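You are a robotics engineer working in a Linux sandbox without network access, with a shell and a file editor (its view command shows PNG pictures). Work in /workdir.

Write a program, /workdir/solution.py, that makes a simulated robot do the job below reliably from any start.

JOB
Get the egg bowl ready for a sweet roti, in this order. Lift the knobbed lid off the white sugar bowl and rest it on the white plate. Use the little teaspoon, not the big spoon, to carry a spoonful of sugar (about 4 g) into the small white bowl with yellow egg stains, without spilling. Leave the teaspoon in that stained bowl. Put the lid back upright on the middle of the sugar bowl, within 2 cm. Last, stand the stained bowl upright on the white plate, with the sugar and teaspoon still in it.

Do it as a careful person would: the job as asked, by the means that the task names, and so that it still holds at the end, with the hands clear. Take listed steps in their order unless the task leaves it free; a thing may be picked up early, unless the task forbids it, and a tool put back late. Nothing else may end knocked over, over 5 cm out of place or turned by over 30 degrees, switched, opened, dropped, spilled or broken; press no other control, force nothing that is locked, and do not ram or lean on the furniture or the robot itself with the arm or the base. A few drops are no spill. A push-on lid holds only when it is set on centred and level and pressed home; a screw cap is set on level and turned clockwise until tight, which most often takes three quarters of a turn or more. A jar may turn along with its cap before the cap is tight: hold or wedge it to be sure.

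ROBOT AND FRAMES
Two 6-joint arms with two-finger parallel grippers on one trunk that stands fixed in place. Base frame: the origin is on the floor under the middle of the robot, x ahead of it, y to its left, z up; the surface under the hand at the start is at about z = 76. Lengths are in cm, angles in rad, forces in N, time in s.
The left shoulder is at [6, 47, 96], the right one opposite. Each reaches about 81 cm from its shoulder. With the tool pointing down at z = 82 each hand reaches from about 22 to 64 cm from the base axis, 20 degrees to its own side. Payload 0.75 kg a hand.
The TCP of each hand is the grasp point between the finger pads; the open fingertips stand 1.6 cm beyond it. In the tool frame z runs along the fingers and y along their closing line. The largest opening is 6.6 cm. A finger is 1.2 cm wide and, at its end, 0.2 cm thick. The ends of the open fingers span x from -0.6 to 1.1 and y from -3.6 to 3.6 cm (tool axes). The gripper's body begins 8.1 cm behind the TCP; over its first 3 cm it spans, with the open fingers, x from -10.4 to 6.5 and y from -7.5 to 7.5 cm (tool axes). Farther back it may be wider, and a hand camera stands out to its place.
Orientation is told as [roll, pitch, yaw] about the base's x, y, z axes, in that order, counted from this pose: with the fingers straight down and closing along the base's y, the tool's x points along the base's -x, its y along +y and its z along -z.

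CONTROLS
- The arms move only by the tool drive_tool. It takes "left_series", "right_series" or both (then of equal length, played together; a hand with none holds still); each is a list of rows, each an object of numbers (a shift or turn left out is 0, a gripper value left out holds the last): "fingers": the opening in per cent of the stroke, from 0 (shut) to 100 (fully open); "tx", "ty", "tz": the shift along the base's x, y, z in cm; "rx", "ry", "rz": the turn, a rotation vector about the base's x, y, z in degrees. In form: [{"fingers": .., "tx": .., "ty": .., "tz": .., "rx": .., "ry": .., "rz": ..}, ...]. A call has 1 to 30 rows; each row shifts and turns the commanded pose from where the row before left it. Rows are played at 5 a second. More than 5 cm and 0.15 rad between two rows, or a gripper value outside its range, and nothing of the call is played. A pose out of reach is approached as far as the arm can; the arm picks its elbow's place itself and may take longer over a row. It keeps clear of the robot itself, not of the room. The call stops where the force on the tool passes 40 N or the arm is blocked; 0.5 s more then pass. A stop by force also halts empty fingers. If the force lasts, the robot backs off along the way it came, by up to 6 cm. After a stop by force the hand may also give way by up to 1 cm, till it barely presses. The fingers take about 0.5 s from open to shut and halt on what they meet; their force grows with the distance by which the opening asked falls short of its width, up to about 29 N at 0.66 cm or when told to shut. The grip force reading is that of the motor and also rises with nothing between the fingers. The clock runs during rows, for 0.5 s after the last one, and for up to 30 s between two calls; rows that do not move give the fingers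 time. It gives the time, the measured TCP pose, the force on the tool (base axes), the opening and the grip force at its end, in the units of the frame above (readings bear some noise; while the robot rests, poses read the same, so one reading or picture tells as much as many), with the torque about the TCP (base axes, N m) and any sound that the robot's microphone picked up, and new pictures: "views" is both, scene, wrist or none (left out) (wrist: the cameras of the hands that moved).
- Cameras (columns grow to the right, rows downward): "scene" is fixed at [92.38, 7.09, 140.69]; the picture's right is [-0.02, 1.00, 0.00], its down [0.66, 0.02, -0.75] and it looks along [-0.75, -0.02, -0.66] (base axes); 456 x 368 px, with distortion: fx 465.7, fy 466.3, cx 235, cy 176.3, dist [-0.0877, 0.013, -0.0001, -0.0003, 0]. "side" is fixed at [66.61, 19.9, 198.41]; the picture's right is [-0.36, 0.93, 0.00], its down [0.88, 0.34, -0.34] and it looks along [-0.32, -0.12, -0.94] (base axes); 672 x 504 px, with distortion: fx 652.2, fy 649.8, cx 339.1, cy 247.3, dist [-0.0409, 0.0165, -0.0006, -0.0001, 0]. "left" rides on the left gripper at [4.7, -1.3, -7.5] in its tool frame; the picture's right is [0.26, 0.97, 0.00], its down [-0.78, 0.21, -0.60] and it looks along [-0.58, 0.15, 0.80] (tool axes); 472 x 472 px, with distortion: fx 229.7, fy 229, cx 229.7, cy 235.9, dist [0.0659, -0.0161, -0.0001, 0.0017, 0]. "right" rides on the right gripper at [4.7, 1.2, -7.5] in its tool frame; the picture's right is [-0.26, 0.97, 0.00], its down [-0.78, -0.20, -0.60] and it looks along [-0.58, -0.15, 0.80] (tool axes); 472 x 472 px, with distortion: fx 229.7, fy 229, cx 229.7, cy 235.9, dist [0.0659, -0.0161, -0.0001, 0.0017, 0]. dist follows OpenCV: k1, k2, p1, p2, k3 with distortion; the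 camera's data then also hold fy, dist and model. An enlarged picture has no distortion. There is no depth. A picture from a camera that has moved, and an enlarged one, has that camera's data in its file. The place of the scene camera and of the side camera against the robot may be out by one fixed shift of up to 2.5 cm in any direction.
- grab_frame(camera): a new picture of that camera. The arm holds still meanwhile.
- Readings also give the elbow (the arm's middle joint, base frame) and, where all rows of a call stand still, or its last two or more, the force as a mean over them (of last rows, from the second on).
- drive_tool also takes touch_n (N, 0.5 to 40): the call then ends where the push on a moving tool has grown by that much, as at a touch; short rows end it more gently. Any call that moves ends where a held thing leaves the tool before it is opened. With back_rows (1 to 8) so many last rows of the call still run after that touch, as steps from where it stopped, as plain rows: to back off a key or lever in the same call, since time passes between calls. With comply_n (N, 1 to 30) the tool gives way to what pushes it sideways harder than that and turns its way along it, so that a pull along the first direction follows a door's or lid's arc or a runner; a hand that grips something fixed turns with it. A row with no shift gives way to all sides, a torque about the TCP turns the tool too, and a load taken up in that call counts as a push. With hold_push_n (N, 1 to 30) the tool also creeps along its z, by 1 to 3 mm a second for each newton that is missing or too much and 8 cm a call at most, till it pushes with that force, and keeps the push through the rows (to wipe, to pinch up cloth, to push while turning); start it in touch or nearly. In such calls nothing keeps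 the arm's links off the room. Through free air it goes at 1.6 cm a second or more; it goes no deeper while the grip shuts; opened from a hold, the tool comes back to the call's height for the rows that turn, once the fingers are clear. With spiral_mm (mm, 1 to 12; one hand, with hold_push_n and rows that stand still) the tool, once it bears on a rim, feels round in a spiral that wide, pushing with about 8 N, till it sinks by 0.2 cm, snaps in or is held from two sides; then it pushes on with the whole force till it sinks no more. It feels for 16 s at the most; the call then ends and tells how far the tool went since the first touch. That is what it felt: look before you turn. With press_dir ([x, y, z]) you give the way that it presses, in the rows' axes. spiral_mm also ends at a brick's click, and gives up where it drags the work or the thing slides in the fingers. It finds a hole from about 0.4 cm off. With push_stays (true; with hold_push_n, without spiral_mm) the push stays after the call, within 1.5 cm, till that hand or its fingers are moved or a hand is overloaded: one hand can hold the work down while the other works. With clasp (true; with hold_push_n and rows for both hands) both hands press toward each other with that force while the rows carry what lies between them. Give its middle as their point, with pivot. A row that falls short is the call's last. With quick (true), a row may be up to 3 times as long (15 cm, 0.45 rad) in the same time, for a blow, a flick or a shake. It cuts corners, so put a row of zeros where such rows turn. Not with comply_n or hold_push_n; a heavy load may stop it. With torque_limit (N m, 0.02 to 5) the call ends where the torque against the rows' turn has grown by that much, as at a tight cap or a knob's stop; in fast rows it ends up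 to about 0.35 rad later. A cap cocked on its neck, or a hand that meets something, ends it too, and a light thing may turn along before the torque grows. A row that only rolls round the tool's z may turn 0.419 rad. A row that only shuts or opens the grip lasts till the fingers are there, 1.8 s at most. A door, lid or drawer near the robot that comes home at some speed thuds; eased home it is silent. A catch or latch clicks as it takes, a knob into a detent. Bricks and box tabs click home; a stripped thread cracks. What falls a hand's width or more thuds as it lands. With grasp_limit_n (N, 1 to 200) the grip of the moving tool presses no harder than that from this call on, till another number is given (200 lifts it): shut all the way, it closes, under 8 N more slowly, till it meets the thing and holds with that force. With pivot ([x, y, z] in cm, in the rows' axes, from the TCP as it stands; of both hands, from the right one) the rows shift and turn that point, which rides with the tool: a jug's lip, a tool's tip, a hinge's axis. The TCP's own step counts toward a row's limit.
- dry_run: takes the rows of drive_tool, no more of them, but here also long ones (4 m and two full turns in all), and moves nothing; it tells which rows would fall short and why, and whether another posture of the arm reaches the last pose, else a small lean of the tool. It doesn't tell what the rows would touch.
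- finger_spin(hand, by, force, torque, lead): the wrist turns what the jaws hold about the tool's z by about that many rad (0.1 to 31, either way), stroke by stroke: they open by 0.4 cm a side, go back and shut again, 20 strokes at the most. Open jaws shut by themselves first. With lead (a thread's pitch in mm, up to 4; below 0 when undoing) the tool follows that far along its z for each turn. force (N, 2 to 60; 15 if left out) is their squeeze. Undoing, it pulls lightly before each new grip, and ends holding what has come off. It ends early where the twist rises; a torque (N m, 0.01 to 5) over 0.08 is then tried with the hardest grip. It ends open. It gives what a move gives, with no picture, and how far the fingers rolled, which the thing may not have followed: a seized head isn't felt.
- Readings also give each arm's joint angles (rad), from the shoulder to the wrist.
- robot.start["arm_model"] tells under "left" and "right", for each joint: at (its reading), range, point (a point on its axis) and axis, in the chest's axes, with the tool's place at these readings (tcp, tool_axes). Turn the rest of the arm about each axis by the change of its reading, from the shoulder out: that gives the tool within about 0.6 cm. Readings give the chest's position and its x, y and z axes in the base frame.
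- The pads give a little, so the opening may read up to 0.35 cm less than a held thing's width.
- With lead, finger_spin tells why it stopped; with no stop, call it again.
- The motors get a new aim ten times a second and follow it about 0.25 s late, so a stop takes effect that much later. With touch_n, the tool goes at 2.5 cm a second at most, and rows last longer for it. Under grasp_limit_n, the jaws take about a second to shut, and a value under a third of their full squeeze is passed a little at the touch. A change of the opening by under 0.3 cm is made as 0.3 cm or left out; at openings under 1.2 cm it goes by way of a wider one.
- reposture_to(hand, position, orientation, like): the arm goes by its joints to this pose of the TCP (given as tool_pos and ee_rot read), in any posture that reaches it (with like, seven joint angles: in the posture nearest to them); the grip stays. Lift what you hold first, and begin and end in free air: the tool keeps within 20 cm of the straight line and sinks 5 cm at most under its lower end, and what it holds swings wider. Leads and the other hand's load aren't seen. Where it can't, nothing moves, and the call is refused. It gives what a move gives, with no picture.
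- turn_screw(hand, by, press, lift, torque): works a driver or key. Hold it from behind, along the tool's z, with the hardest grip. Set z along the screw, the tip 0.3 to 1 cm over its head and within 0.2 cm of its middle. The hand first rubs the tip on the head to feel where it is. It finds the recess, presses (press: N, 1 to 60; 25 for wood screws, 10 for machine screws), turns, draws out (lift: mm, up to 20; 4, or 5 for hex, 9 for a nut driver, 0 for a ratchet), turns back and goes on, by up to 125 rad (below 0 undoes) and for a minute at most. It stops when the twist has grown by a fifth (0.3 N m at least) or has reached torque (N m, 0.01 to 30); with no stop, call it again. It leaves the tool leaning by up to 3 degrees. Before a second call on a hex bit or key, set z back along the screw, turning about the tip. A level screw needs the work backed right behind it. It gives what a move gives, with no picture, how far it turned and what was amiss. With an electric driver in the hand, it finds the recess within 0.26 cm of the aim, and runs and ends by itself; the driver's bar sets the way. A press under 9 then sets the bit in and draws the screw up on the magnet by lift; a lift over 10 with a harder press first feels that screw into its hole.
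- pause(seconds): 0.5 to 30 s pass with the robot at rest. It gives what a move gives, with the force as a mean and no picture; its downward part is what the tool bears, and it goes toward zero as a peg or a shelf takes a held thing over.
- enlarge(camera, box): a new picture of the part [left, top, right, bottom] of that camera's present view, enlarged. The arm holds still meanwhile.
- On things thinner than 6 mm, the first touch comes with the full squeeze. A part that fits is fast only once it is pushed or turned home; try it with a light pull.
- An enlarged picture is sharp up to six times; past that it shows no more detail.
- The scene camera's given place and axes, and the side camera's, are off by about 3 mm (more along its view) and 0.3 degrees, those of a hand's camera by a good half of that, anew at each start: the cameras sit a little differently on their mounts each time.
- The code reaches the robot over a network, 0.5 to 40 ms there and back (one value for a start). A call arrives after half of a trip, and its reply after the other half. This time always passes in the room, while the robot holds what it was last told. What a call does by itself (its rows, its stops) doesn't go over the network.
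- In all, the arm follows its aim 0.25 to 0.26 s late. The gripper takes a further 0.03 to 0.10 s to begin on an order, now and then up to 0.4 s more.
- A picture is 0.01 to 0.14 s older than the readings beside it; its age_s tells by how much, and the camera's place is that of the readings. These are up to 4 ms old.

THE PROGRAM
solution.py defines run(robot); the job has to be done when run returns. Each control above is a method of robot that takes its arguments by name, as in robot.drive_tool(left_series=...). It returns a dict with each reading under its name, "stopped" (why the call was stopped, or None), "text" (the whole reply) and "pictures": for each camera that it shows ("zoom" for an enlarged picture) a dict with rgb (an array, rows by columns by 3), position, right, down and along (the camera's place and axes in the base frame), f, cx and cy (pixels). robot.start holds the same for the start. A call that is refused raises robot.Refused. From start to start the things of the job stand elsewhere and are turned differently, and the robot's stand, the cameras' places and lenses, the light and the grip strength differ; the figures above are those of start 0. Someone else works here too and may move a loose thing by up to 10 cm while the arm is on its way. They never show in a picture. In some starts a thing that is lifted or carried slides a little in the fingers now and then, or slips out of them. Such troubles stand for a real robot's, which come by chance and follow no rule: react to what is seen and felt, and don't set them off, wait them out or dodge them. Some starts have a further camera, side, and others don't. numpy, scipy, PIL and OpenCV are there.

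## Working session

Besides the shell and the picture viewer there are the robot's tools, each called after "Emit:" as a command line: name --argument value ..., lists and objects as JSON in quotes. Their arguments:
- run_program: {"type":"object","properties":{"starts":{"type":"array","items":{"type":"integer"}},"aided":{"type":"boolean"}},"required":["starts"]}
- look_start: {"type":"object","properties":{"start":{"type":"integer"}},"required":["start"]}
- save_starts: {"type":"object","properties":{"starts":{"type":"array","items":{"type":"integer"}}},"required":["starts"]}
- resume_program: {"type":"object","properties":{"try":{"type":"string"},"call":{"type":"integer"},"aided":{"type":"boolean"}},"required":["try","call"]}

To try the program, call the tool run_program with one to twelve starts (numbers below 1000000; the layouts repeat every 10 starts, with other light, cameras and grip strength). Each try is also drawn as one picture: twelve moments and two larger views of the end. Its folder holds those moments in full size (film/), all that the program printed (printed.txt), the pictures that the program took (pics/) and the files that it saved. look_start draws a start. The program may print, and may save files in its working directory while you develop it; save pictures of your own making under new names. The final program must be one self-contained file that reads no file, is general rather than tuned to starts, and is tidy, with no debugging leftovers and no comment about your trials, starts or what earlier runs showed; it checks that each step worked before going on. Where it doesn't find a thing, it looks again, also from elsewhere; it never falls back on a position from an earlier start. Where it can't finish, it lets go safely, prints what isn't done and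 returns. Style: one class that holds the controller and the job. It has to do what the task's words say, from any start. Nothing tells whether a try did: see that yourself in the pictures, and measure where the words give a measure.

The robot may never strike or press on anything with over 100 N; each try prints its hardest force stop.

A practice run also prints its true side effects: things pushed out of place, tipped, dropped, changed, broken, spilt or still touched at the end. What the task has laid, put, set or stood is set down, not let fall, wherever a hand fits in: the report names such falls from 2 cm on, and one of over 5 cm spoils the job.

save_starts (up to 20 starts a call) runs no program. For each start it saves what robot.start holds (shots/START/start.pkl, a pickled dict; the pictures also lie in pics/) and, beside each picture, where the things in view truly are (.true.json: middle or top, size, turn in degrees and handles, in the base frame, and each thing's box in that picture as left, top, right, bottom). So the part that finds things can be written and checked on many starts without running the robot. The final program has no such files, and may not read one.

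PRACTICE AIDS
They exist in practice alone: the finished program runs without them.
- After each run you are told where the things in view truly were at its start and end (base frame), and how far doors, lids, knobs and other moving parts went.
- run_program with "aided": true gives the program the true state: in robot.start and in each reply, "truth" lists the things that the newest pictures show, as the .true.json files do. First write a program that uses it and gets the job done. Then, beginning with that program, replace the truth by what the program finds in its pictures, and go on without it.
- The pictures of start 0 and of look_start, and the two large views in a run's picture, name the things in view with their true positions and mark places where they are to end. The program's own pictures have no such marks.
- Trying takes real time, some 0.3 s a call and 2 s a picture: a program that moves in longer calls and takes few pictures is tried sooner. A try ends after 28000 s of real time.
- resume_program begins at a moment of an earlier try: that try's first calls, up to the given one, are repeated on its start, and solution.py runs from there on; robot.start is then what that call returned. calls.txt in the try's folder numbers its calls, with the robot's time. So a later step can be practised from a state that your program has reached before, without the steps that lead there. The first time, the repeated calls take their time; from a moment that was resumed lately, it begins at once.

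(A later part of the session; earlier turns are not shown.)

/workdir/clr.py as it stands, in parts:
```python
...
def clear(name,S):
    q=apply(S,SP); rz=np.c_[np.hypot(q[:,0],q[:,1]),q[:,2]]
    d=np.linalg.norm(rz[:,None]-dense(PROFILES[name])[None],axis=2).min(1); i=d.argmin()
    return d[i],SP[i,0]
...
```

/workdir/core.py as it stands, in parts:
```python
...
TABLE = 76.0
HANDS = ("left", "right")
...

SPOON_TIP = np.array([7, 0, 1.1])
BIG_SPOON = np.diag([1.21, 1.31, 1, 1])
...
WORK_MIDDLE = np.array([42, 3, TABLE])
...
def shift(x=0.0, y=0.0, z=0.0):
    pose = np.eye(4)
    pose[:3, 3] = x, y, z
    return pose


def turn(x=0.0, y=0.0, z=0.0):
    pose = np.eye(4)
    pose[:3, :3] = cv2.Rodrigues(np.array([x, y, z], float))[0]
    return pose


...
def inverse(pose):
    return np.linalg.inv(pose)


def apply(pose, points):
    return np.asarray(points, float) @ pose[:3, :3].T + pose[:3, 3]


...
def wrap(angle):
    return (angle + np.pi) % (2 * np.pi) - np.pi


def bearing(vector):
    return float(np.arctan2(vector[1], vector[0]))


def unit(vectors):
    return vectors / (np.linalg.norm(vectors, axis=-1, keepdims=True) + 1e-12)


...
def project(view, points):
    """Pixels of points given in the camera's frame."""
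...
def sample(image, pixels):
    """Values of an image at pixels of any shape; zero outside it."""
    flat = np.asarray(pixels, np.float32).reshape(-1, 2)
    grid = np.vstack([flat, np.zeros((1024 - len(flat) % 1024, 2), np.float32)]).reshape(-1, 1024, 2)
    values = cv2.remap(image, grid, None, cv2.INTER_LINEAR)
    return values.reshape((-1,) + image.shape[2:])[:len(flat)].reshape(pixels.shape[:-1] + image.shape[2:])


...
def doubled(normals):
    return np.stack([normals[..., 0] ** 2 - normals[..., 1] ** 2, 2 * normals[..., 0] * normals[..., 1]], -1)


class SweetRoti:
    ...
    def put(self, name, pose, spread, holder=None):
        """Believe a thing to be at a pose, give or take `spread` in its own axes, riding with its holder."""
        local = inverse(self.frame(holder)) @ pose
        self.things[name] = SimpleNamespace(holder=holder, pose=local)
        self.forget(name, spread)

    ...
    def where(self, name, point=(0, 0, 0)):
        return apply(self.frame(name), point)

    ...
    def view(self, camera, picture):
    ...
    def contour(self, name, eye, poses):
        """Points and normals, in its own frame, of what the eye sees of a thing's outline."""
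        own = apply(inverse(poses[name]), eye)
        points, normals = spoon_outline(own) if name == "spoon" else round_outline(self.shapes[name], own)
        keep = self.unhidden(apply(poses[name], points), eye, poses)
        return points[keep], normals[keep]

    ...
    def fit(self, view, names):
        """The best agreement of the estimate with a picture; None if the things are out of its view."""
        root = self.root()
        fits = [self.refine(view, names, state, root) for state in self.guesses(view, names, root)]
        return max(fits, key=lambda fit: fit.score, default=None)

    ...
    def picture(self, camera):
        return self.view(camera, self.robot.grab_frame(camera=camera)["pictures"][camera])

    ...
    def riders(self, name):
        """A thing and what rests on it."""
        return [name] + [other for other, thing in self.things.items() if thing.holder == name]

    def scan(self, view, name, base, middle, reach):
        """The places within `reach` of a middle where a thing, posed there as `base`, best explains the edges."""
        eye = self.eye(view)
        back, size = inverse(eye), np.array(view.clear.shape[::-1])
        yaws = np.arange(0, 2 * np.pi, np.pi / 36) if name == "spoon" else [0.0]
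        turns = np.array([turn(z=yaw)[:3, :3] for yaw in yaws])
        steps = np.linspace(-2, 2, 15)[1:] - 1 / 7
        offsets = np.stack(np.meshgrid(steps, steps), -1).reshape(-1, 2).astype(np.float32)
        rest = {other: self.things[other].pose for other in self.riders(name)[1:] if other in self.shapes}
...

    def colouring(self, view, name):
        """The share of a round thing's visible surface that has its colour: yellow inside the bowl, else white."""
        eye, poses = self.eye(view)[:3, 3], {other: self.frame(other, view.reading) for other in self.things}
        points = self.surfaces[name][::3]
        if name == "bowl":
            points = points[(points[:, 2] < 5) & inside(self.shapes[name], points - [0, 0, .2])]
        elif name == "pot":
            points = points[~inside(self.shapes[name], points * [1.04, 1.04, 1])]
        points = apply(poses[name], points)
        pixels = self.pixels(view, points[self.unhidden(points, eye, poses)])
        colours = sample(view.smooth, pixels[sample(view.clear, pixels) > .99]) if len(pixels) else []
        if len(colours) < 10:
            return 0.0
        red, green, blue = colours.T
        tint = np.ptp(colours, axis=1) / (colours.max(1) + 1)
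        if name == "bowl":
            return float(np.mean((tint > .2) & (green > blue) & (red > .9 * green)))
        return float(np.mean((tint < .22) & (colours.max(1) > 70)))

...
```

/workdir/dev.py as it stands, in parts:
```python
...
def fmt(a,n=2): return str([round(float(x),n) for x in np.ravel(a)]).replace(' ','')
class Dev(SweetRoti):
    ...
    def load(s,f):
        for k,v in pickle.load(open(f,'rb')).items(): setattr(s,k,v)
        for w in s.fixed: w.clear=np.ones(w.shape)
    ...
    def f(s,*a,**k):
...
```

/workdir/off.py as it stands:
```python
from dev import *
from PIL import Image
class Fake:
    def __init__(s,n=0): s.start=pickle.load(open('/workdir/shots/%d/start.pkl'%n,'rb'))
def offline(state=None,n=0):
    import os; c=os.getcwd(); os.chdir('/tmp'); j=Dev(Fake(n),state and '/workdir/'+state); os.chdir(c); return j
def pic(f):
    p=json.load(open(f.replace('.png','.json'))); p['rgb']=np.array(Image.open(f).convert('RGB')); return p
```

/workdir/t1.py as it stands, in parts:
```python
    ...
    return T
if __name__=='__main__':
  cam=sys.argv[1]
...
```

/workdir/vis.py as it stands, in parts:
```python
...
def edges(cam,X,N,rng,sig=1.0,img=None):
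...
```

Emit:
run_program --starts '[20,21,22,23,24,25,26,27,28,29,30,31]' --aided true

```text
start 20: the program ran to its end; ended at 32 s after 14 calls; force stops 0; side effects: none; picture: runs/016_start20/film.png
truly, at the start (base frame, cm): sugar bowl lid middle [43.0, -15.0, 83.6], turned 90.0 degrees; used plate middle [38.9, 25.7, 77.0], turned 125.0 degrees; teaspoon middle [35.0, 0.5, 76.7], turned 59.0 degrees; sugar bowl middle [43.0, -15.0, 79.2], turned 90.0 degrees; small white bowl middle [49.0, -1.9, 79.1], turned 90.0 degrees; eggshell chip middle [52.0, 6.6, 76.2], turned 90.0 degrees; steel spoon middle [55.4, -8.8, 76.7], turned 27.0 degrees; big-blistered roti middle [62.3, -33.2, 80.4]; square steel pan middle [66.0, 7.4, 81.0], turned 56.0 degrees; dough ball middle [39.5, 49.1, 78.1]; fried dough scrap middle [76.6, -18.1, 79.8], turned 90.0 degrees; dough ball middle [47.9, 49.5, 78.1]; dark-freckled roti middle [61.7, -49.7, 80.3]
truly, at the end (base frame, cm): sugar bowl lid middle [43.0, -15.0, 83.6], turned 90.0 degrees; used plate middle [38.9, 25.7, 77.0], turned 125.0 degrees; teaspoon middle [35.0, 0.5, 76.7], turned 59.0 degrees; sugar bowl middle [43.0, -15.0, 79.2], turned 90.0 degrees; small white bowl middle [49.0, -1.9, 79.1], turned 90.0 degrees; dough ball middle [39.5, 49.1, 78.1]; dough ball middle [39.2, 57.6, 78.1]; dough ball middle [47.9, 49.5, 78.1]; dough tray middle [43.5, 58.0, 76.9], turned 92.0 degrees; gas knob middle [29.3, -49.3, 66.0], turned to 0.0 degrees (shut 0.0, open 150.0); dough ball middle [47.6, 58.0, 78.1]; dough ball middle [39.0, 66.2, 78.1]; dough ball middle [47.4, 66.6, 78.1]; big-blistered roti middle [62.3, -33.2, 80.4]; dark-freckled roti middle [61.7, -49.7, 80.3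]
truly, parts that move: gas knob turns from 0 (shut) to 150 (open) degrees: 0 at the start, 0 to 0 on the way, 0 at the end

start 21: the program ran to its end; ended at 34 s after 14 calls; force stops 0; side effects: none; picture: runs/016_start21/film.png
truly, at the start (base frame, cm): sugar bowl lid middle [48.0, -10.0, 83.6], turned 90.0 degrees; used plate middle [45.2, 27.2, 77.0], turned 10.0 degrees; teaspoon middle [38.1, -0.5, 76.7], turned 75.0 degrees; sugar bowl middle [48.0, -10.0, 79.2], turned 90.0 degrees; small white bowl middle [54.0, 3.1, 79.1], turned 90.0 degrees; eggshell chip middle [57.0, 11.6, 76.2], turned 90.0 degrees; square steel pan middle [71.0, 12.4, 81.0], turned 56.0 degrees; steel spoon middle [60.4, -3.8, 76.7], turned 27.0 degrees; dough ball middle [44.5, 54.1, 78.1]; big-blistered roti middle [67.3, -28.2, 80.4]
truly, at the end (base frame, cm): sugar bowl lid middle [48.0, -10.0, 83.6], turned 90.0 degrees; used plate middle [45.2, 27.2, 77.0], turned 10.0 degrees; teaspoon middle [38.1, -0.5, 76.7], turned 75.0 degrees; sugar bowl middle [48.0, -10.0, 79.2], turned 90.0 degrees; small white bowl middle [54.0, 3.1, 79.1], turned 90.0 degrees; dough ball middle [44.5, 54.1, 78.1]; gas knob middle [34.3, -44.3, 66.0], turned to 0.0 degrees (shut 0.0, open 150.0); dough ball middle [44.2, 62.6, 78.1]; dough ball middle [52.9, 54.5, 78.1]; dough tray middle [48.5, 63.0, 76.9], turned 92.0 degrees
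truly, parts that move: gas knob turns from 0 (shut) to 150 (open) degrees: 0 at the start, 0 to 0 on the way, 0 at the end

start 22: the program ran to its end; ended at 33 s after 14 calls; force stops 0; side effects: none; picture: runs/016_start22/film.png
truly, at the start (base frame, cm): sugar bowl lid middle [43.0, -15.0, 83.6], turned 90.0 degrees; used plate middle [36.1, 25.2, 77.0], turned -77.0 degrees; teaspoon middle [33.5, -11.4, 76.7], turned 86.0 degrees; sugar bowl middle [43.0, -15.0, 79.2], turned 90.0 degrees; small white bowl middle [49.0, -1.9, 79.1], turned 90.0 degrees; steel spoon middle [55.4, -8.8, 76.7], turned 27.0 degrees; big-blistered roti middle [62.3, -33.2, 80.4]; eggshell chip middle [52.0, 6.6, 76.2], turned 90.0 degrees; square steel pan middle [66.0, 7.4, 81.0], turned 56.0 degrees; fried dough scrap middle [76.6, -18.1, 79.8], turned 90.0 degrees; dark-freckled roti middle [61.8, -49.7, 80.3]
truly, at the end (base frame, cm): sugar bowl lid middle [43.0, -15.0, 83.6], turned 90.0 degrees; used plate middle [36.1, 25.2, 77.0], turned -77.0 degrees; teaspoon middle [33.5, -11.4, 76.7], turned 86.0 degrees; sugar bowl middle [43.0, -15.0, 79.2], turned 90.0 degrees; small white bowl middle [49.0, -1.9, 79.1], turned 90.0 degrees; dough ball middle [39.5, 49.2, 78.1]; dough ball middle [39.2, 57.6, 78.1]; dough ball middle [47.9, 49.5, 78.1]; dough tray middle [43.5, 58.0, 76.9], turned 92.0 degrees; gas knob middle [29.3, -49.2, 66.0], turned to 0.0 degrees (shut 0.0, open 150.0); dough ball middle [47.6, 58.0, 78.1]; big-blistered roti middle [62.3, -33.2, 80.4]; dough ball middle [47.4, 66.6, 78.1]; dark-freckled roti middle [61.8, -49.7, 80.3]
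truly, parts that move: gas knob turns from 0 (shut) to 150 (open) degrees: 0 at the start, 0 to 0 on the way, 0 at the end

start 23: the program ran to its end; ended at 32 s after 14 calls; force stops 0; side effects: none; picture: runs/016_start23/film.png
truly, at the start (base frame, cm): sugar bowl lid middle [43.0, -15.0, 83.6], turned 90.0 degrees; used plate middle [41.7, 22.0, 77.0], turned 166.0 degrees; teaspoon middle [32.7, -1.9, 76.7], turned -124.0 degrees; sugar bowl middle [43.0, -15.0, 79.2], turned 90.0 degrees; small white bowl middle [49.0, -1.9, 79.1], turned 90.0 degrees; eggshell chip middle [52.0, 6.6, 76.2], turned 90.0 degrees; steel spoon middle [55.4, -8.8, 76.7], turned 27.0 degrees; square steel pan middle [66.0, 7.4, 81.0], turned 56.0 degrees; dough ball middle [39.5, 49.2, 78.1]; big-blistered roti middle [62.3, -33.2, 80.4]
truly, at the end (base frame, cm): sugar bowl lid middle [43.0, -15.0, 83.6], turned 90.0 degrees; used plate middle [41.7, 22.0, 77.0], turned 166.0 degrees; teaspoon middle [32.7, -1.9, 76.7], turned -124.0 degrees; sugar bowl middle [43.0, -15.0, 79.2], turned 90.0 degrees; small white bowl middle [49.0, -1.9, 79.1], turned 90.0 degrees; dough ball middle [39.5, 49.2, 78.1]; dough ball middle [47.9, 49.5, 78.1]; dough tray middle [43.5, 58.0, 76.9], turned 92.0 degrees; gas knob middle [29.3, -49.2, 66.0], turned to 0.0 degrees (shut 0.0, open 150.0); big-blistered roti middle [62.3, -33.2, 80.4]; dark-freckled roti middle [61.8, -49.7, 80.3]
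truly, parts that move: gas knob turns from 0 (shut) to 150 (open) degrees: 0 at the start, 0 to 0 on the way, 0 at the end

start 24: the program ran to its end; ended at 33 s after 14 calls; force stops 0; side effects: none; picture: runs/016_start24/film.png
truly, at the start (base frame, cm): sugar bowl lid middle [43.0, -20.0, 83.6], turned 90.0 degrees; used plate middle [35.1, 12.2, 77.0], turned -92.0 degrees; teaspoon middle [34.7, -15.9, 76.7], turned -94.0 degrees; sugar bowl middle [43.0, -20.0, 79.2], turned 90.0 degrees; small white bowl middle [49.0, -6.9, 79.1], turned 90.0 degrees; big-blistered roti middle [62.3, -38.2, 80.4]; eggshell chip middle [52.0, 1.6, 76.2], turned 90.0 degrees; steel spoon middle [55.4, -13.8, 76.7], turned 27.0 degrees; dark-freckled roti middle [61.7, -54.7, 80.3]
truly, at the end (base frame, cm): sugar bowl lid middle [43.0, -20.0, 83.6], turned 90.0 degrees; used plate middle [35.1, 12.2, 77.0], turned -92.0 degrees; teaspoon middle [34.7, -15.9, 76.7], turned -94.0 degrees; sugar bowl middle [43.0, -20.0, 79.2], turned 90.0 degrees; small white bowl middle [49.0, -6.9, 79.1], turned 90.0 degrees; dough ball middle [39.5, 44.1, 78.1]; dough ball middle [39.2, 52.6, 78.1]; dough ball middle [47.9, 44.5, 78.1]; dough tray middle [43.5, 53.0, 76.9], turned 92.0 degrees; dough ball middle [39.0, 61.2, 78.1]; dough ball middle [47.6, 53.0, 78.1]; gas knob middle [29.3, -54.3, 66.0], turned to 0.0 degrees (shut 0.0, open 150.0); dough ball middle [47.4, 61.6, 78.1]; big-blistered roti middle [62.3, -38.2, 80.4]
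truly, parts that move: gas knob turns from 0 (shut) to 150 (open) degrees: 0 at the start, 0 to 0 on the way, 0 at the end

start 25: the program ran to its end; ended at 33 s after 14 calls; force stops 0; side effects: none; picture: runs/016_start25/film.png
truly, at the start (base frame, cm): sugar bowl lid middle [43.0, -10.0, 83.6], turned 90.0 degrees; used plate middle [39.5, 32.4, 77.0], turned -36.0 degrees; teaspoon middle [33.3, 8.3, 76.7], turned 85.0 degrees; sugar bowl middle [43.0, -10.0, 79.2], turned 90.0 degrees; small white bowl middle [49.0, 3.1, 79.1], turned 90.0 degrees; square steel pan middle [66.0, 12.4, 81.0], turned 56.0 degrees; steel spoon middle [55.4, -3.8, 76.7], turned 27.0 degrees; big-blistered roti middle [62.3, -28.2, 80.4]; dough ball middle [39.5, 54.1, 78.1]; dough ball middle [47.9, 54.5, 78.1]
truly, at the end (base frame, cm): sugar bowl lid middle [43.0, -10.0, 83.6], turned 90.0 degrees; used plate middle [39.5, 32.4, 77.0], turned -36.0 degrees; teaspoon middle [33.3, 8.3, 76.7], turned 85.0 degrees; sugar bowl middle [43.0, -10.0, 79.2], turned 90.0 degrees; small white bowl middle [49.0, 3.1, 79.1], turned 90.0 degrees; dough ball middle [39.5, 54.1, 78.1]; dough ball middle [47.9, 54.5, 78.1]; gas knob middle [29.3, -44.3, 66.0], turned to 0.0 degrees (shut 0.0, open 150.0); dough tray middle [43.5, 63.0, 76.9], turned 92.0 degrees; dark-freckled roti middle [61.7, -44.7, 80.3]; big-blistered roti middle [62.3, -28.2, 80.4]
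truly, parts that move: gas knob turns from 0 (shut) to 150 (open) degrees: 0 at the start, 0 to 0 on the way, 0 at the end

start 26: the program ran to its end; ended at 32 s after 14 calls; force stops 0; side effects: none; picture: runs/016_start26/film.png
truly, at the start (base frame, cm): sugar bowl lid middle [43.0, -15.0, 83.6], turned 90.0 degrees; used plate middle [41.3, 22.6, 77.0], turned 150.0 degrees; teaspoon middle [32.3, -0.3, 76.7], turned 86.0 degrees; sugar bowl middle [43.0, -15.0, 79.2], turned 90.0 degrees; small white bowl middle [49.0, -1.9, 79.1], turned 90.0 degrees; steel spoon middle [55.4, -8.8, 76.7], turned 27.0 degrees; eggshell chip middle [52.0, 6.6, 76.2], turned 90.0 degrees; big-blistered roti middle [62.3, -33.2, 80.4]; square steel pan middle [66.0, 7.4, 81.0], turned 56.0 degrees
truly, at the end (base frame, cm): sugar bowl lid middle [43.0, -15.0, 83.6], turned 90.0 degrees; used plate middle [41.3, 22.6, 77.0], turned 150.0 degrees; teaspoon middle [32.3, -0.3, 76.7], turned 86.0 degrees; sugar bowl middle [43.0, -15.0, 79.2], turned 90.0 degrees; small white bowl middle [49.0, -1.9, 79.1], turned 90.0 degrees; dough ball middle [39.5, 49.2, 78.1]; dough ball middle [47.9, 49.5, 78.1]; dough tray middle [43.5, 58.0, 76.9], turned 92.0 degrees; gas knob middle [29.3, -49.2, 66.0], turned to 0.0 degrees (shut 0.0, open 150.0); big-blistered roti middle [62.3, -33.2, 80.4]; dark-freckled roti middle [61.8, -49.7, 80.3]
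truly, parts that move: gas knob turns from 0 (shut) to 150 (open) degrees: 0 at the start, 0 to 0 on the way, 0 at the end

start 27: the program ran to its end; ended at 33 s after 14 calls; force stops 0; side effects: none; picture: runs/016_start27/film.png
truly, at the start (base frame, cm): sugar bowl lid middle [43.0, -15.0, 83.6], turned 90.0 degrees; used plate middle [40.0, 20.4, 77.0], turned -175.0 degrees; teaspoon middle [33.2, -2.1, 76.7], turned 125.0 degrees; sugar bowl middle [43.0, -15.0, 79.2], turned 90.0 degrees; small white bowl middle [49.0, -1.9, 79.1], turned 90.0 degrees; eggshell chip middle [52.0, 6.6, 76.2], turned 90.0 degrees; steel spoon middle [55.4, -8.8, 76.7], turned 27.0 degrees; square steel pan middle [66.0, 7.4, 81.0], turned 56.0 degrees; big-blistered roti middle [62.3, -33.2, 80.4]
truly, at the end (base frame, cm): sugar bowl lid middle [43.0, -15.0, 83.6], turned 90.0 degrees; used plate middle [40.0, 20.4, 77.0], turned -175.0 degrees; teaspoon middle [33.2, -2.1, 76.7], turned 125.0 degrees; sugar bowl middle [43.0, -15.0, 79.2], turned 90.0 degrees; small white bowl middle [49.0, -1.9, 79.1], turned 90.0 degrees; dough ball middle [39.5, 49.2, 78.1]; dough ball middle [39.2, 57.6, 78.1]; dough ball middle [47.9, 49.5, 78.1]; dough tray middle [43.5, 58.0, 76.9], turned 92.0 degrees; gas knob middle [29.3, -49.2, 66.0], turned to 0.0 degrees (shut 0.0, open 150.0); dough ball middle [47.6, 58.0, 78.1]; dough ball middle [38.9, 66.2, 78.1]; big-blistered roti middle [62.3, -33.2, 80.4]; dough ball middle [47.4, 66.6, 78.1]; dark-freckled roti middle [61.8, -49.7, 80.3]
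truly, parts that move: gas knob turns from 0 (shut) to 150 (open) degrees: 0 at the start, 0 to 0 on the way, 0 at the end

start 28: the program ran to its end; ended at 32 s after 14 calls; force stops 0; side effects: none; picture: runs/016_start28/film.png
truly, at the start (base frame, cm): sugar bowl lid middle [43.0, -15.0, 83.6], turned 90.0 degrees; used plate middle [40.7, 16.3, 77.0], turned -5.0 degrees; teaspoon middle [32.2, -8.3, 76.7], turned -60.0 degrees; sugar bowl middle [43.0, -15.0, 79.2], turned 90.0 degrees; small white bowl middle [49.0, -1.9, 79.1], turned 90.0 degrees; eggshell chip middle [52.0, 6.6, 76.2], turned 90.0 degrees; steel spoon middle [55.4, -8.8, 76.7], turned 27.0 degrees; big-blistered roti middle [62.3, -33.2, 80.4]; square steel pan middle [66.0, 7.4, 81.0], turned 56.0 degrees; dough ball middle [39.5, 49.1, 78.1]; dark-freckled roti middle [61.7, -49.7, 80.3]
truly, at the end (base frame, cm): sugar bowl lid middle [43.0, -15.0, 83.6], turned 90.0 degrees; used plate middle [40.7, 16.3, 77.0], turned -5.0 degrees; teaspoon middle [32.2, -8.3, 76.7], turned -60.0 degrees; sugar bowl middle [43.0, -15.0, 79.2], turned 90.0 degrees; small white bowl middle [49.0, -1.9, 79.1], turned 90.0 degrees; dough ball middle [39.5, 49.1, 78.1]; dough tray middle [43.5, 58.0, 76.9], turned 92.0 degrees; gas knob middle [29.3, -49.3, 66.0], turned to 0.0 degrees (shut 0.0, open 150.0); big-blistered roti middle [62.3, -33.2, 80.4]; dark-freckled roti middle [61.7, -49.7, 80.3]
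truly, parts that move: gas knob turns from 0 (shut) to 150 (open) degrees: 0 at the start, 0 to 0 on the way, 0 at the end

start 29: the program ran to its end; ended at 33 s after 14 calls; force stops 0; side effects: none; picture: runs/016_start29/film.png
truly, at the start (base frame, cm): sugar bowl lid middle [43.0, -15.0, 83.6], turned 90.0 degrees; used plate middle [36.8, 21.5, 77.0], turned -95.0 degrees; teaspoon middle [33.6, -1.9, 76.7], turned 121.0 degrees; sugar bowl middle [43.0, -15.0, 79.2], turned 90.0 degrees; small white bowl middle [49.0, -1.9, 79.1], turned 90.0 degrees; steel spoon middle [55.4, -8.8, 76.7], turned 27.0 degrees; eggshell chip middle [52.0, 6.6, 76.2], turned 90.0 degrees; big-blistered roti middle [62.3, -33.2, 80.4]; square steel pan middle [66.0, 7.4, 81.0], turned 56.0 degrees
truly, at the end (base frame, cm): sugar bowl lid middle [43.0, -15.0, 83.6], turned 90.0 degrees; used plate middle [36.8, 21.5, 77.0], turned -95.0 degrees; teaspoon middle [33.6, -1.9, 76.7], turned 121.0 degrees; sugar bowl middle [43.0, -15.0, 79.2], turned 90.0 degrees; small white bowl middle [49.0, -1.9, 79.1], turned 90.0 degrees; dough ball middle [39.5, 49.2, 78.1]; dough ball middle [47.9, 49.5, 78.1]; gas knob middle [29.3, -49.2, 66.0], turned to 0.0 degrees (shut 0.0, open 150.0); dough tray middle [43.5, 58.0, 76.9], turned 92.0 degrees; big-blistered roti middle [62.3, -33.2, 80.4]; dark-freckled roti middle [61.8, -49.7, 80.3]
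truly, parts that move: gas knob turns from 0 (shut) to 150 (open) degrees: 0 at the start, 0 to 0 on the way, 0 at the end

start 30: the program ran to its end; ended at 32 s after 14 calls; force stops 0; side effects: none; picture: runs/016_start30/film.png
truly, at the start (base frame, cm): sugar bowl lid middle [43.0, -15.0, 83.6], turned 90.0 degrees; used plate middle [38.9, 25.7, 77.0], turned 125.0 degrees; teaspoon middle [35.0, 0.5, 76.7], turned 59.0 degrees; sugar bowl middle [43.0, -15.0, 79.2], turned 90.0 degrees; small white bowl middle [49.0, -1.9, 79.1], turned 90.0 degrees; eggshell chip middle [52.0, 6.6, 76.2], turned 90.0 degrees; steel spoon middle [55.4, -8.8, 76.7], turned 27.0 degrees; square steel pan middle [66.0, 7.4, 81.0], turned 56.0 degrees; dough ball middle [39.5, 49.1, 78.1]; big-blistered roti middle [62.3, -33.2, 80.4]; dough ball middle [47.9, 49.5, 78.1]
truly, at the end (base frame, cm): sugar bowl lid middle [43.0, -15.0, 83.6], turned 90.0 degrees; used plate middle [38.9, 25.7, 77.0], turned 125.0 degrees; teaspoon middle [35.0, 0.5, 76.7], turned 59.0 degrees; sugar bowl middle [43.0, -15.0, 79.2], turned 90.0 degrees; small white bowl middle [49.0, -1.9, 79.1], turned 90.0 degrees; dough ball middle [39.5, 49.1, 78.1]; dough ball middle [39.2, 57.6, 78.1]; dough ball middle [47.9, 49.5, 78.1]; dough tray middle [43.5, 58.0, 76.9], turned 92.0 degrees; gas knob middle [29.3, -49.3, 66.0], turned to 0.0 degrees (shut 0.0, open 150.0); dough ball middle [47.6, 58.0, 78.1]; dough ball middle [39.0, 66.2, 78.1]; big-blistered roti middle [62.3, -33.2, 80.4]; dough ball middle [47.4, 66.6, 78.1]; dark-freckled roti middle [61.7, -49.7, 80.3]
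truly, parts that move: gas knob turns from 0 (shut) to 150 (open) degrees: 0 at the start, 0 to 0 on the way, 0 at the end

start 31: the program ran to its end; ended at 33 s after 14 calls; force stops 0; side effects: none; picture: runs/016_start31/film.png
truly, at the start (base frame, cm): sugar bowl lid middle [48.0, -10.0, 83.6], turned 90.0 degrees; used plate middle [45.2, 27.2, 77.0], turned 10.0 degrees; teaspoon middle [38.1, -0.5, 76.7], turned 75.0 degrees; sugar bowl middle [48.0, -10.0, 79.2], turned 90.0 degrees; small white bowl middle [54.0, 3.1, 79.1], turned 90.0 degrees; eggshell chip middle [57.0, 11.6, 76.2], turned 90.0 degrees; square steel pan middle [71.0, 12.4, 81.0], turned 56.0 degrees; dough ball middle [44.5, 54.2, 78.1]; steel spoon middle [60.4, -3.8, 76.7], turned 27.0 degrees; dough ball middle [52.9, 54.5, 78.1]
truly, at the end (base frame, cm): sugar bowl lid middle [48.0, -10.0, 83.6], turned 90.0 degrees; used plate middle [45.2, 27.2, 77.0], turned 10.0 degrees; teaspoon middle [38.1, -0.5, 76.7], turned 75.0 degrees; sugar bowl middle [48.0, -10.0, 79.2], turned 90.0 degrees; small white bowl middle [54.0, 3.1, 79.1], turned 90.0 degrees; dough ball middle [44.5, 54.2, 78.1]; gas knob middle [34.3, -44.2, 66.0], turned to 0.0 degrees (shut 0.0, open 150.0); dough ball middle [44.2, 62.6, 78.1]; dough tray middle [48.5, 63.0, 76.9], turned 92.0 degrees
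truly, parts that move: gas knob turns from 0 (shut) to 150 (open) degrees: 0 at the start, 0 to 0 on the way, 0 at the end
```

```bash
cd /workdir && python - <<'EOF'
import pickle,cv2,numpy as np
ims=[]
for n in range(20,32):
    D,T=pickle.load(open(f'runs/016_start{n}/data.pkl','rb'))
    print(n,[(d[0],d[1] if isinstance(d[1],int) else '',d[2]['rgb'].shape[:2],int(d[2]['f'])) for d in D])
    ims.append(cv2.resize(D[0][2]['rgb'][...,::-1],(400,325),interpolation=cv2.INTER_AREA))
cv2.imwrite('pics/a.png',np.vstack([np.hstack(ims[i:i+4]) for i in (0,4,8)]))
EOF
```

```text
20 [('scene', 36, (373, 456), 517), ('side', 36, (506, 672), 658), ('scene', 17, (373, 456), 964), ('side', 17, (506, 672), 1387), ('left', '', (472, 472), 229), ('right', '', (472, 472), 229)]
21 [('scene', 36, (373, 456), 616), ('side', 36, (506, 672), 633), ('scene', 17, (373, 456), 1370), ('side', 17, (506, 672), 1375), ('left', '', (472, 472), 229), ('right', '', (472, 472), 229)]
22 [('scene', 36, (373, 456), 513), ('side', 36, (506, 672), 650), ('scene', 17, (373, 456), 975), ('side', 17, (506, 672), 1410), ('left', '', (472, 472), 229), ('right', '', (472, 472), 229)]
23 [('scene', 36, (373, 456), 488), ('side', 36, (506, 672), 880), ('scene', 17, (373, 456), 924), ('side', 17, (506, 672), 1885), ('left', '', (472, 472), 229), ('right', '', (472, 472), 229)]
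24 [('scene', 36, (373, 456), 484), ('side', 36, (506, 672), 807), ('scene', 17, (373, 456), 891), ('side', 17, (506, 672), 1344), ('left', '', (472, 472), 229), ('right', '', (472, 472), 229)]
25 [('scene', 36, (373, 456), 502), ('side', 36, (506, 672), 708), ('scene', 17, (373, 456), 928), ('side', 17, (506, 672), 1381), ('left', '', (472, 472), 229), ('right', '', (472, 472), 229)]
26 [('scene', 36, (373, 456), 525), ('side', 36, (506, 672), 887), ('scene', 17, (373, 456), 992), ('side', 17, (506, 672), 1884), ('left', '', (472, 472), 229), ('right', '', (472, 472), 229)]
27 [('scene', 36, (373, 456), 496), ('side', 36, (506, 672), 1115), ('scene', 17, (373, 456), 929), ('side', 17, (506, 672), 2411), ('left', '', (472, 472), 229), ('right', '', (472, 472), 229)]
28 [('scene', 36, (373, 456), 464), ('side', 36, (506, 672), 773), ('scene', 17, (373, 456), 964), ('side', 17, (506, 672), 1300), ('left', '', (472, 472), 229), ('right', '', (472, 472), 229)]
29 [('scene', 36, (373, 456), 506), ('side', 36, (506, 672), 877), ('scene', 17, (373, 456), 953), ('side', 17, (506, 672), 1862), ('left', '', (472, 472), 229), ('right', '', (472, 472), 229)]
30 [('scene', 36, (373, 456), 591), ('side', 36, (506, 672), 875), ('scene', 17, (373, 456), 1277), ('side', 17, (506, 672), 1894), ('left', '', (472, 472), 229), ('right', '', (472, 472), 229)]
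31 [('scene', 36, (373, 456), 523), ('side', 36, (506, 672), 805), ('scene', 17, (373, 456), 1115), ('side', 17, (506, 672), 1687), ('left', '', (472, 472), 229), ('right', '', (472, 472), 229)]
```

View /workdir/pics/a.png

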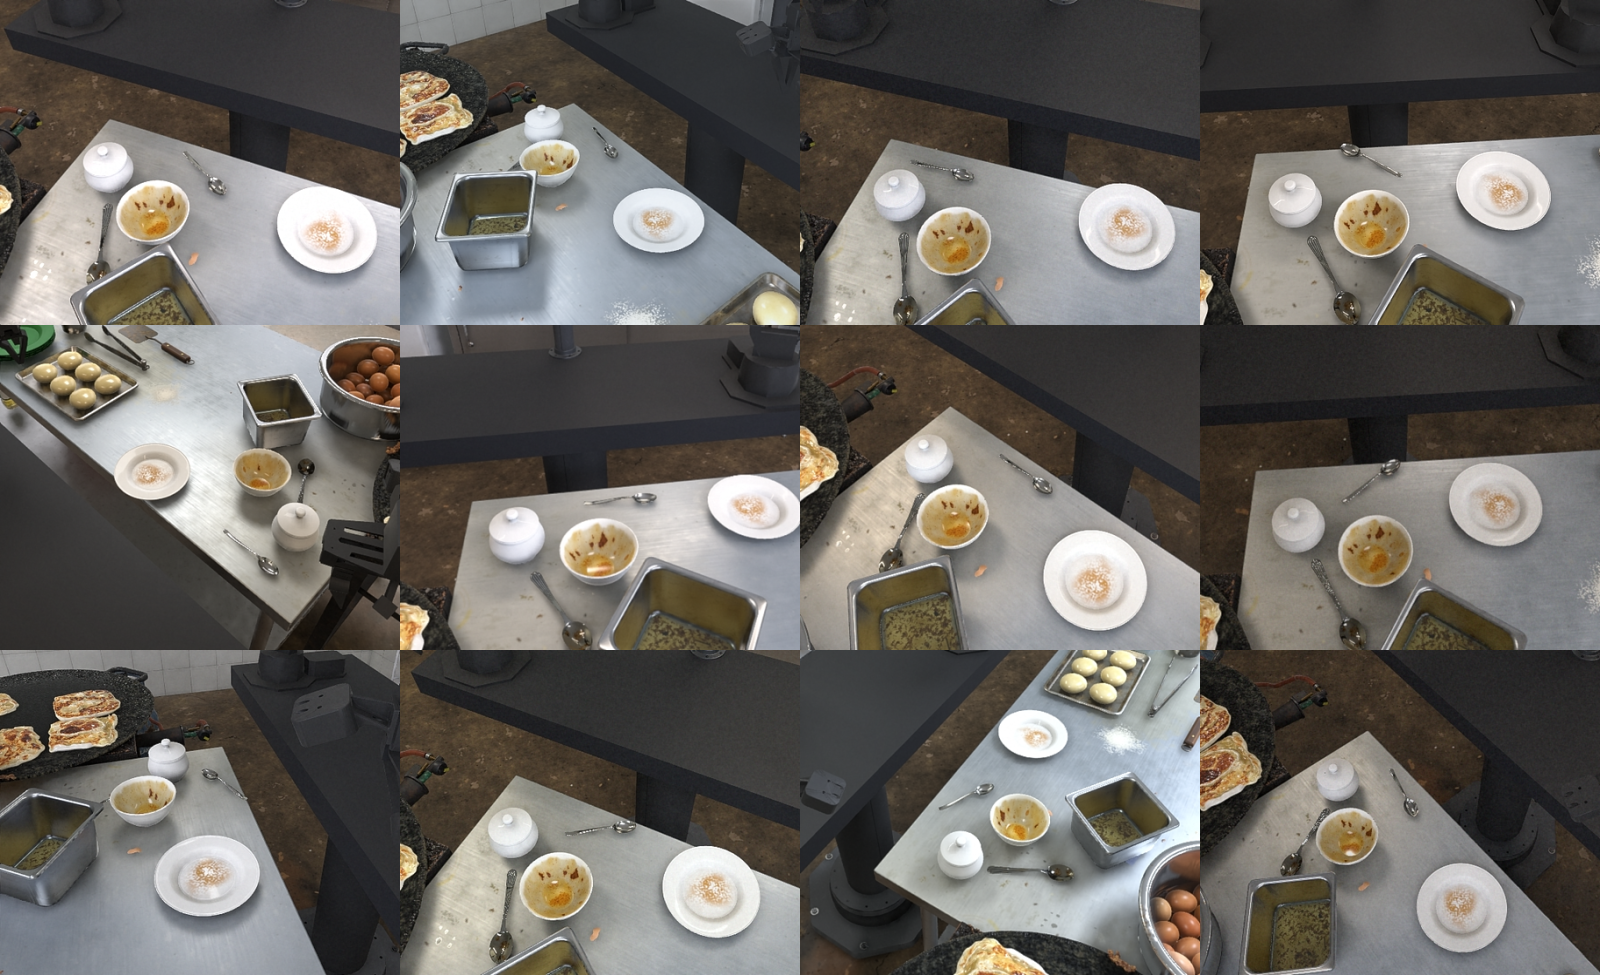

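```bash
cd /workdir && python - <<'EOF'
import re
s=open('core.py').read()
old=s[s.index("    def scan(self, view"):s.index("    def colouring(self")]
new='''    def template(self, name, base, eye):
        """A thing's outline as seen from an eye: points, their tangents, and the weight of an edge at each."""
        poses = {name: base, **{part: base @ self.things[part].pose
                                for part in self.riders(name)[1:] if part in self.shapes}}
        source = apply(base, (0, 0, 100)) if name == "spoon" else eye
        lines = [(poses[part], *self.contour(part, source, poses)) for part in poses]
        points = np.vstack([apply(pose, points) for pose, points, _ in lines])
        along = np.cross(np.vstack([normals @ pose[:3, :3].T for pose, _, normals in lines]), unit(points - source))
        some = slice(None, None, len(points) // 50 + 1)
        weights = np.where(apply(inverse(base), points[some])[:, 0] > 2.3, 1 + (name == "spoon"), 1)
        return points[some], along[some], weights / weights.sum()

    def scan(self, view, name, base, middle, reach):
        """The places within `reach` of a middle where a thing, posed there as `base`, best explains the edges.

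        A spoon has to have a quiet surround too, which tells it from the rims of trays and tables.
        """
        eye = self.eye(view)
        back, size = inverse(eye), np.array(view.clear.shape[::-1])
        yaws = np.arange(0, 2 * np.pi, np.pi / 36) if name == "spoon" else [0.0]
        turns = np.array([turn(z=yaw)[:3, :3].T for yaw in yaws])
        steps = np.linspace(-2, 2, 15)[1:] - 1 / 7
        offsets = np.stack(np.meshgrid(steps, steps), -1).reshape(-1, 2).astype(np.float32)
        cells = np.arange(-4 * np.ceil(reach / 4 - .5), reach + 2, 4)
        busy = np.maximum(np.linalg.norm(view.wide_edges, axis=2), 0)

        def swept(points):
            """Pixels of points under every offset, and a function that gives directions there in the picture."""
            pixels = project(view, apply(back, points))

            def seen(way):
                return (project(view, apply(back, points + .01 * way)) - pixels) * 100
            ways = np.array([seen(axis) for axis in np.eye(3)[:2]], np.float32)
            return pixels.astype(np.float32) + np.tensordot(offsets, ways, 1), seen

        found = []
        for cell in (middle + [x, y, 0] for x in cells for y in cells if np.hypot(x, y) < reach + 2):
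            centre = apply(back, cell)
            if centre[2] < 3 or (np.abs(project(view, centre) - size / 2) > .6 * size).any():
                continue
            points, along, weights = self.template(name, base, eye[:3, 3] - cell)
            pixels, seen = swept(points @ turns + cell)
            wanted = -doubled(unit(seen(along @ turns))) * weights[:, None]
            score = np.einsum("oypk,ypk->oy", sample(view.wide_edges, pixels), wanted)
            if name == "spoon":
                score -= LAM * sample(busy, swept(apply(base, SPOON_SURROUND) @ turns + cell)[0]).mean(2)
            best, yaw = np.unravel_index(score.argmax(), score.shape)
            found.append((score[best, yaw], shift(*cell + [*offsets[best], 0]) @ turn(z=yaws[yaw]) @ base))
        places = []
        for score, pose in sorted(found, key=lambda item: -item[0]):
            if all(np.abs(pose - other).max() > .8 for _, other in places):
                places.append((score, pose))
        return places

'''
s=s.replace(old,new)
s=s.replace('''SPOON_TIP = np''','''LAM = .7
SPOON_SURROUND = np.array([(along, side * across, .3) for side in (-1, 1) for along, across in (
    (-9.5, .2), (-8.2, .5), (-7, 1.7), (-5, 1.7), (-3, 1.7), (-1, 1.7), (.8, 1.8), (2.4, 2.4), (4.5, 2.8), (6.6, 2.3),
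    (8.2, .6), (9.5, .2))])
SPOON_TIP = np''')
open('core.py','w').write(s)
EOF
cat > t2.py <<'EOF'
from off import *
import core
cv2.setNumThreads(1)
def load(n):
    D,T=pickle.load(open(f'/workdir/runs/016_start{n}/data.pkl','rb')); return D,T
def mkview(j,d):
    if d[0] in HANDS: j.now=d[1]
    return j.view(d[0],d[2])
if __name__=='__main__':
  core.LAM=float(sys.argv[2])
  for k in map(int,sys.argv[1].split(',')):
   for n in range(20,32):
    D,T=load(n); j=offline(None,0); v=mkview(j,D[k]); t0=time.time()
    j.put('spoon',np.eye(4),[.4,.4,.01,0,0,.05]); c=np.array(T['teaspoon']['centre']); yaw=T['teaspoon'].get('turn',T['teaspoon'].get('yaw'))
    P=j.scan(v,'spoon',np.eye(4),np.r_[c[:2]+1,TABLE] if k in(2,3) else WORK_MIDDLE,16 if k in (2,3) else 40)
    t=[(s,p) for s,p in P if np.linalg.norm(p[:2,3]-c[:2])<6]; f=[(s,p) for s,p in P if np.linalg.norm(p[:2,3]-c[:2])>=6]
    o='%d %d'%(k,n)
    for s,p in t[:1]+f[:2]:
        j.put('spoon',p,[.4,.4,.01,0,0,.05]); ft=j.fit(v,['spoon']); big=j.scan(v,'spoon',BIG_SPOON,np.r_[p[:2,3],TABLE],3)
        o+=' | %.2f b%.2f m%.2f %s %d'%(s,big[0][0] if big else 0,ft.match['spoon'] if ft else 0,fmt(p[:2,3]-c[:2],0),np.degrees(wrap(bearing(p[:,0])-np.radians(yaw))))
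    print(o,'%.0fs'%(time.time()-t0),flush=True)
EOF
python -c "
import pickle;print(pickle.load(open('runs/016_start20/data.pkl','rb'))[1]['teaspoon'])"; (python t2.py 0,2 .7 > /tmp/a.txt &  python t2.py 1,5 .7 > /tmp/b.txt; wait); cat /tmp/a.txt /tmp/b.txt
```

```text
{'name': 'teaspoon', 'centre': [35.0, 0.5, 76.7], 'size': [14.0, 2.9, 1.4], 'yaw': 59.0, 'tilt': 0, 'foot_top_z': [76.0, 77.4], 'handles': [[34.0, -1.2, 76.7]]}
0 20 | 0.14 b0.17 m0.43 [0.0,-1.0] 5 | 0.44 b0.39 m0.42 [-26.0,26.0] -139 | 0.39 b0.35 m0.41 [-26.0,16.0] 20 13s
0 21 | 0.27 b0.30 m0.45 [-4.0,-1.0] -155 | 0.40 b0.39 m0.41 [-29.0,24.0] -155 | 0.38 b0.38 m0.54 [-21.0,32.0] -150 13s
0 22 | 0.23 b0.23 m0.38 [-5.0,-0.0] -166 | 0.35 b0.29 m0.42 [-23.0,23.0] -166 | 0.35 b0.33 m0.43 [-23.0,40.0] -166 11s
0 23 | 0.31 b0.30 m0.43 [-5.0,0.0] 48 | 0.38 b0.37 m0.44 [-25.0,24.0] -156 | 0.38 b0.37 m0.44 [-25.0,-5.0] -156 11s
0 24 | 0.22 b0.17 m0.40 [-5.0,2.0] -166 | 0.32 b0.17 m0.52 [-2.0,-15.0] 89 | 0.29 b0.21 m0.53 [17.0,-21.0] -76 10s
0 25 | 0.21 b0.37 m0.49 [-5.0,3.0] -160 | 0.37 b0.41 m0.51 [-29.0,8.0] -9 | 0.37 b0.40 m0.50 [-29.0,-11.0] -9 11s
0 26 | 0.24 b0.25 m0.40 [-3.0,0.0] -166 | 0.37 b0.28 m0.40 [-20.0,20.0] -166 | 0.33 b0.28 m0.38 [-20.0,19.0] -166 11s
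0 27 | 0.20 b0.22 m0.36 [-4.0,-2.0] 154 | 0.34 b0.28 m0.45 [-22.0,12.0] -45 | 0.33 b0.28 m0.46 [-22.0,17.0] -45 14s
0 28 | 0.17 b0.23 m0.36 [-4.0,3.0] -15 | 0.30 b0.31 m0.64 [21.0,-21.0] 75 | 0.29 b0.24 m0.43 [-17.0,-16.0] -20 12s
0 29 | 0.22 b0.14 m0.37 [1.0,0.0] 173 | 0.37 b0.28 m0.40 [-23.0,27.0] 158 | 0.34 b0.28 m0.43 [-23.0,14.0] 158 12s
0 30 | 0.15 b0.19 m0.68 [-1.0,2.0] 0 | 0.32 b0.29 m0.40 [-19.0,-21.0] -134 | 0.30 b0.28 m0.37 [-23.0,-3.0] -139 11s
0 31 | 0.31 b0.33 m0.75 [0.0,-0.0] 0 | 0.32 b0.28 m0.44 [-21.0,30.0] 4 | 0.31 b0.25 m0.35 [-4.0,43.0] -155 14s
2 20 | 0.21 b0.25 m0.57 [-1.0,-1.0] 0 | 0.26 b0.19 m0.40 [-6.0,13.0] 20 | 0.20 b0.20 m0.29 [-6.0,7.0] -134 5s
2 21 | 0.21 b0.24 m0.52 [1.0,0.0] 0 | 0.21 b0.16 m0.33 [4.0,17.0] 54 | 0.20 b0.20 m0.31 [-4.0,19.0] -150 4s
2 22 | 0.16 b0.20 m0.54 [-1.0,-1.0] -1 | 0.21 b0.14 m0.33 [-5.0,15.0] -166 | 0.18 b0.14 m0.34 [-5.0,14.0] -166 4s
2 23 | 0.20 b0.23 m0.55 [-2.0,-1.0] -1 | 0.24 b0.19 m0.38 [-5.0,-15.0] 48 | 0.23 b0.18 m0.48 [-5.0,17.0] 43 4s
2 24 | 0.25 b0.11 m0.60 [2.0,0.0] 0 | 0.23 b0.20 m0.43 [-1.0,-15.0] 89 | 0.16 b0.13 m0.40 [-14.0,-3.0] 4 4s
2 25 | 0.26 b0.24 m0.36 [-5.0,-2.0] -9 | 0.35 b0.33 m0.39 [-5.0,-14.0] -160 | 0.29 b0.33 m0.38 [-5.0,-13.0] -160 4s
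2 26 | 0.20 b0.21 m0.45 [-0.0,0.0] 4 | 0.21 b0.17 m0.35 [1.0,18.0] -151 | 0.21 b0.17 m0.26 [-3.0,19.0] -166 3s
2 27 | 0.21 b0.20 m0.62 [-0.0,0.0] 0 | 0.21 b0.14 m0.31 [-4.0,13.0] -49 | 0.19 b0.15 m0.36 [-4.0,19.0] 164 3s
2 28 | 0.13 b0.17 m0.47 [0.0,-3.0] -10 | 0.29 b0.20 m0.45 [13.0,-12.0] 64 | 0.18 b0.12 m0.35 [-1.0,19.0] 170 3s
2 29 | 0.20 b0.20 m0.56 [-1.0,-1.0] 3 | 0.18 b0.16 m0.35 [-17.0,-6.0] -45 | 0.17 b0.15 m0.26 [-5.0,19.0] 168 3s
2 30 | 0.22 b0.25 m0.49 [-1.0,2.0] 0 | 0.19 b0.13 m0.31 [1.0,-15.0] 15 | 0.19 b0.19 m0.43 [19.0,-8.0] 150 3s
2 31 | 0.34 b0.29 m0.63 [0.0,-0.0] 0 | 0.19 b0.16 m0.32 [-5.0,16.0] 24 | 0.18 b0.10 m0.28 [-5.0,-11.0] 24 4s
1 20 | 0.22 b0.29 m0.64 [1.0,0.0] 0 | 0.24 b0.19 m0.35 [7.0,41.0] 90 | 0.24 b0.21 m0.31 [-8.0,30.0] 20 13s
1 21 | 0.24 b0.30 m0.62 [-0.0,-1.0] 4 | 0.31 b0.25 m0.33 [-23.0,-25.0] -150 | 0.29 b0.28 m0.31 [-23.0,29.0] 4 13s
1 22 | 0.23 b0.20 m0.65 [0.0,-1.0] -1 | 0.29 b0.22 m0.33 [-16.0,29.0] -166 | 0.25 b0.22 m0.33 [-15.0,28.0] -166 13s
1 23 | 0.26 b0.24 m0.66 [-1.0,-2.0] -1 | 0.27 b0.23 m0.45 [-16.0,16.0] 38 | 0.25 b0.23 m0.48 [-16.0,7.0] -151 12s
1 24 | 0.17 b0.24 m0.52 [0.0,-1.0] -10 | 0.28 b0.21 m0.28 [-20.0,42.0] 169 | 0.27 b0.22 m0.33 [25.0,-10.0] 134 10s
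1 25 | 0.30 b0.27 m0.68 [1.0,-0.0] 4 | 0.26 b0.15 m0.33 [-5.0,-14.0] 14 | 0.25 b0.18 m0.33 [-10.0,18.0] 14 12s
1 26 | 0.25 b0.23 m0.59 [0.0,0.0] -1 | 0.28 b0.22 m0.42 [-14.0,13.0] -171 | 0.26 b0.16 m0.31 [-4.0,-15.0] 173 12s
1 27 | 0.20 b0.24 m0.37 [-4.0,1.0] -45 | 0.29 b0.29 m0.26 [-18.0,17.0] 159 | 0.29 b0.29 m0.28 [-19.0,10.0] 154 15s
1 28 | 0.29 b0.26 m0.59 [-0.0,-0.0] 0 | 0.26 b0.20 m0.31 [-16.0,-7.0] -20 | 0.25 b0.24 m0.21 [-19.0,33.0] 135 10s
1 29 | 0.18 b0.16 m0.64 [1.0,0.0] -6 | 0.26 b0.24 m0.38 [-5.0,23.0] -21 | 0.25 b0.20 m0.34 [-16.0,25.0] 158 14s
1 30 | 0.33 b0.31 m0.64 [-1.0,-0.0] 0 | 0.31 b0.19 m0.33 [-20.0,2.0] -139 | 0.30 b0.21 m0.32 [-20.0,14.0] -139 14s
1 31 | 0.37 b0.27 m0.65 [1.0,0.0] 0 | 0.26 b0.24 m0.36 [-4.0,18.0] -155 | 0.24 b0.22 m0.29 [-9.0,45.0] -175 15s
5 20 | 0.20 b0.16 m0.41 [-3.0,-5.0] -174 | 0.26 b0.23 m0.54 [40.0,9.0] 100 | 0.22 b0.20 m0.53 [12.0,-33.0] 31 12s
5 21 | 0.20 b0.14 m0.63 [-1.0,1.0] 0 | 0.30 b0.29 m0.66 [42.0,21.0] -130 | 0.21 b0.22 m0.41 [22.0,-25.0] 24 9s
5 22 | 0.29 b0.20 m0.50 [0.0,1.0] -1 | 0.28 b0.35 m0.55 [46.0,17.0] 68 | 0.24 b0.32 m0.52 [48.0,16.0] 68 9s
5 23 | 0.25 b0.19 m0.70 [0.0,-3.0] -1 | 0.28 b0.29 m0.58 [40.0,6.0] -86 | 0.27 b0.30 m0.56 [50.0,8.0] -6 7s
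5 24 | 0.25 b0.13 m0.53 [-0.0,1.0] 0 | 0.31 b0.27 m0.50 [39.0,19.0] -116 | 0.26 b0.26 m0.49 [41.0,18.0] -111 3s
5 25 | 0.09 b0.09 m0.27 [-5.0,2.0] 80 | 0.28 b0.24 m0.54 [40.0,9.0] -130 | 0.26 b0.24 m0.54 [42.0,9.0] -125 3s
5 26 | 0.17 b0.15 m0.50 [0.0,-2.0] 4 | 0.24 b0.30 m0.48 [47.0,5.0] 73 | 0.24 b0.32 m0.63 [45.0,7.0] -131 3s
5 27 | 0.31 b0.18 m0.52 [-1.0,0.0] 0 | 0.25 b0.24 m0.51 [39.0,13.0] -175 | 0.24 b0.25 m0.52 [41.0,11.0] 34 3s
5 28 | 0.25 b0.15 m0.61 [-0.0,-1.0] 0 | 0.28 b0.30 m0.54 [41.0,15.0] 9 | 0.27 b0.29 m0.53 [43.0,13.0] -149 3s
5 29 | 0.22 b0.16 m0.63 [1.0,1.0] -1 | 0.27 b0.35 m0.53 [45.0,9.0] -176 | 0.25 b0.31 m0.59 [48.0,6.0] 34 3s
5 30 | 0.21 b0.15 m0.42 [-3.0,-4.0] -174 | 0.24 b0.25 m0.56 [40.0,9.0] 100 | 0.23 b0.23 m0.53 [13.0,-32.0] 40 3s
5 31 | 0.24 b0.18 m0.66 [-1.0,1.0] 0 | 0.28 b0.29 m0.56 [40.0,19.0] 64 | 0.22 b0.28 m0.62 [39.0,22.0] -125 3s
```

```bash
cd /workdir && cat > t3.py <<'EOF'
from t2 import *
ims=[]
for n,k in ((20,0),(21,0),(24,0),(28,0),(30,0),(23,1),(22,5),(27,2)):
    D,T=load(n); j=offline(None,0); v=mkview(j,D[k]); c=np.array(T['teaspoon']['centre'])
    sc=v.focal[0]/np.linalg.norm(j.eye(v)[:3,3]-c)
    im=v.image.astype(np.uint8); B=cv2.medianBlur(im,int(3.5*sc)*2+1).astype(np.float32)
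    d=np.abs(cv2.GaussianBlur(v.image,(0,0),.6)-B).mean(2); f=np.clip(d/(.2*B.mean(2)+12)-.15,0,1)
    ims.append(cv2.resize((f*255).astype(np.uint8),(400,325),interpolation=cv2.INTER_AREA))
cv2.imwrite('pics/a.png',np.vstack([np.hstack(ims[i:i+4]) for i in (0,4)]))
EOF
python t3.py
```

```text
(no output)
```

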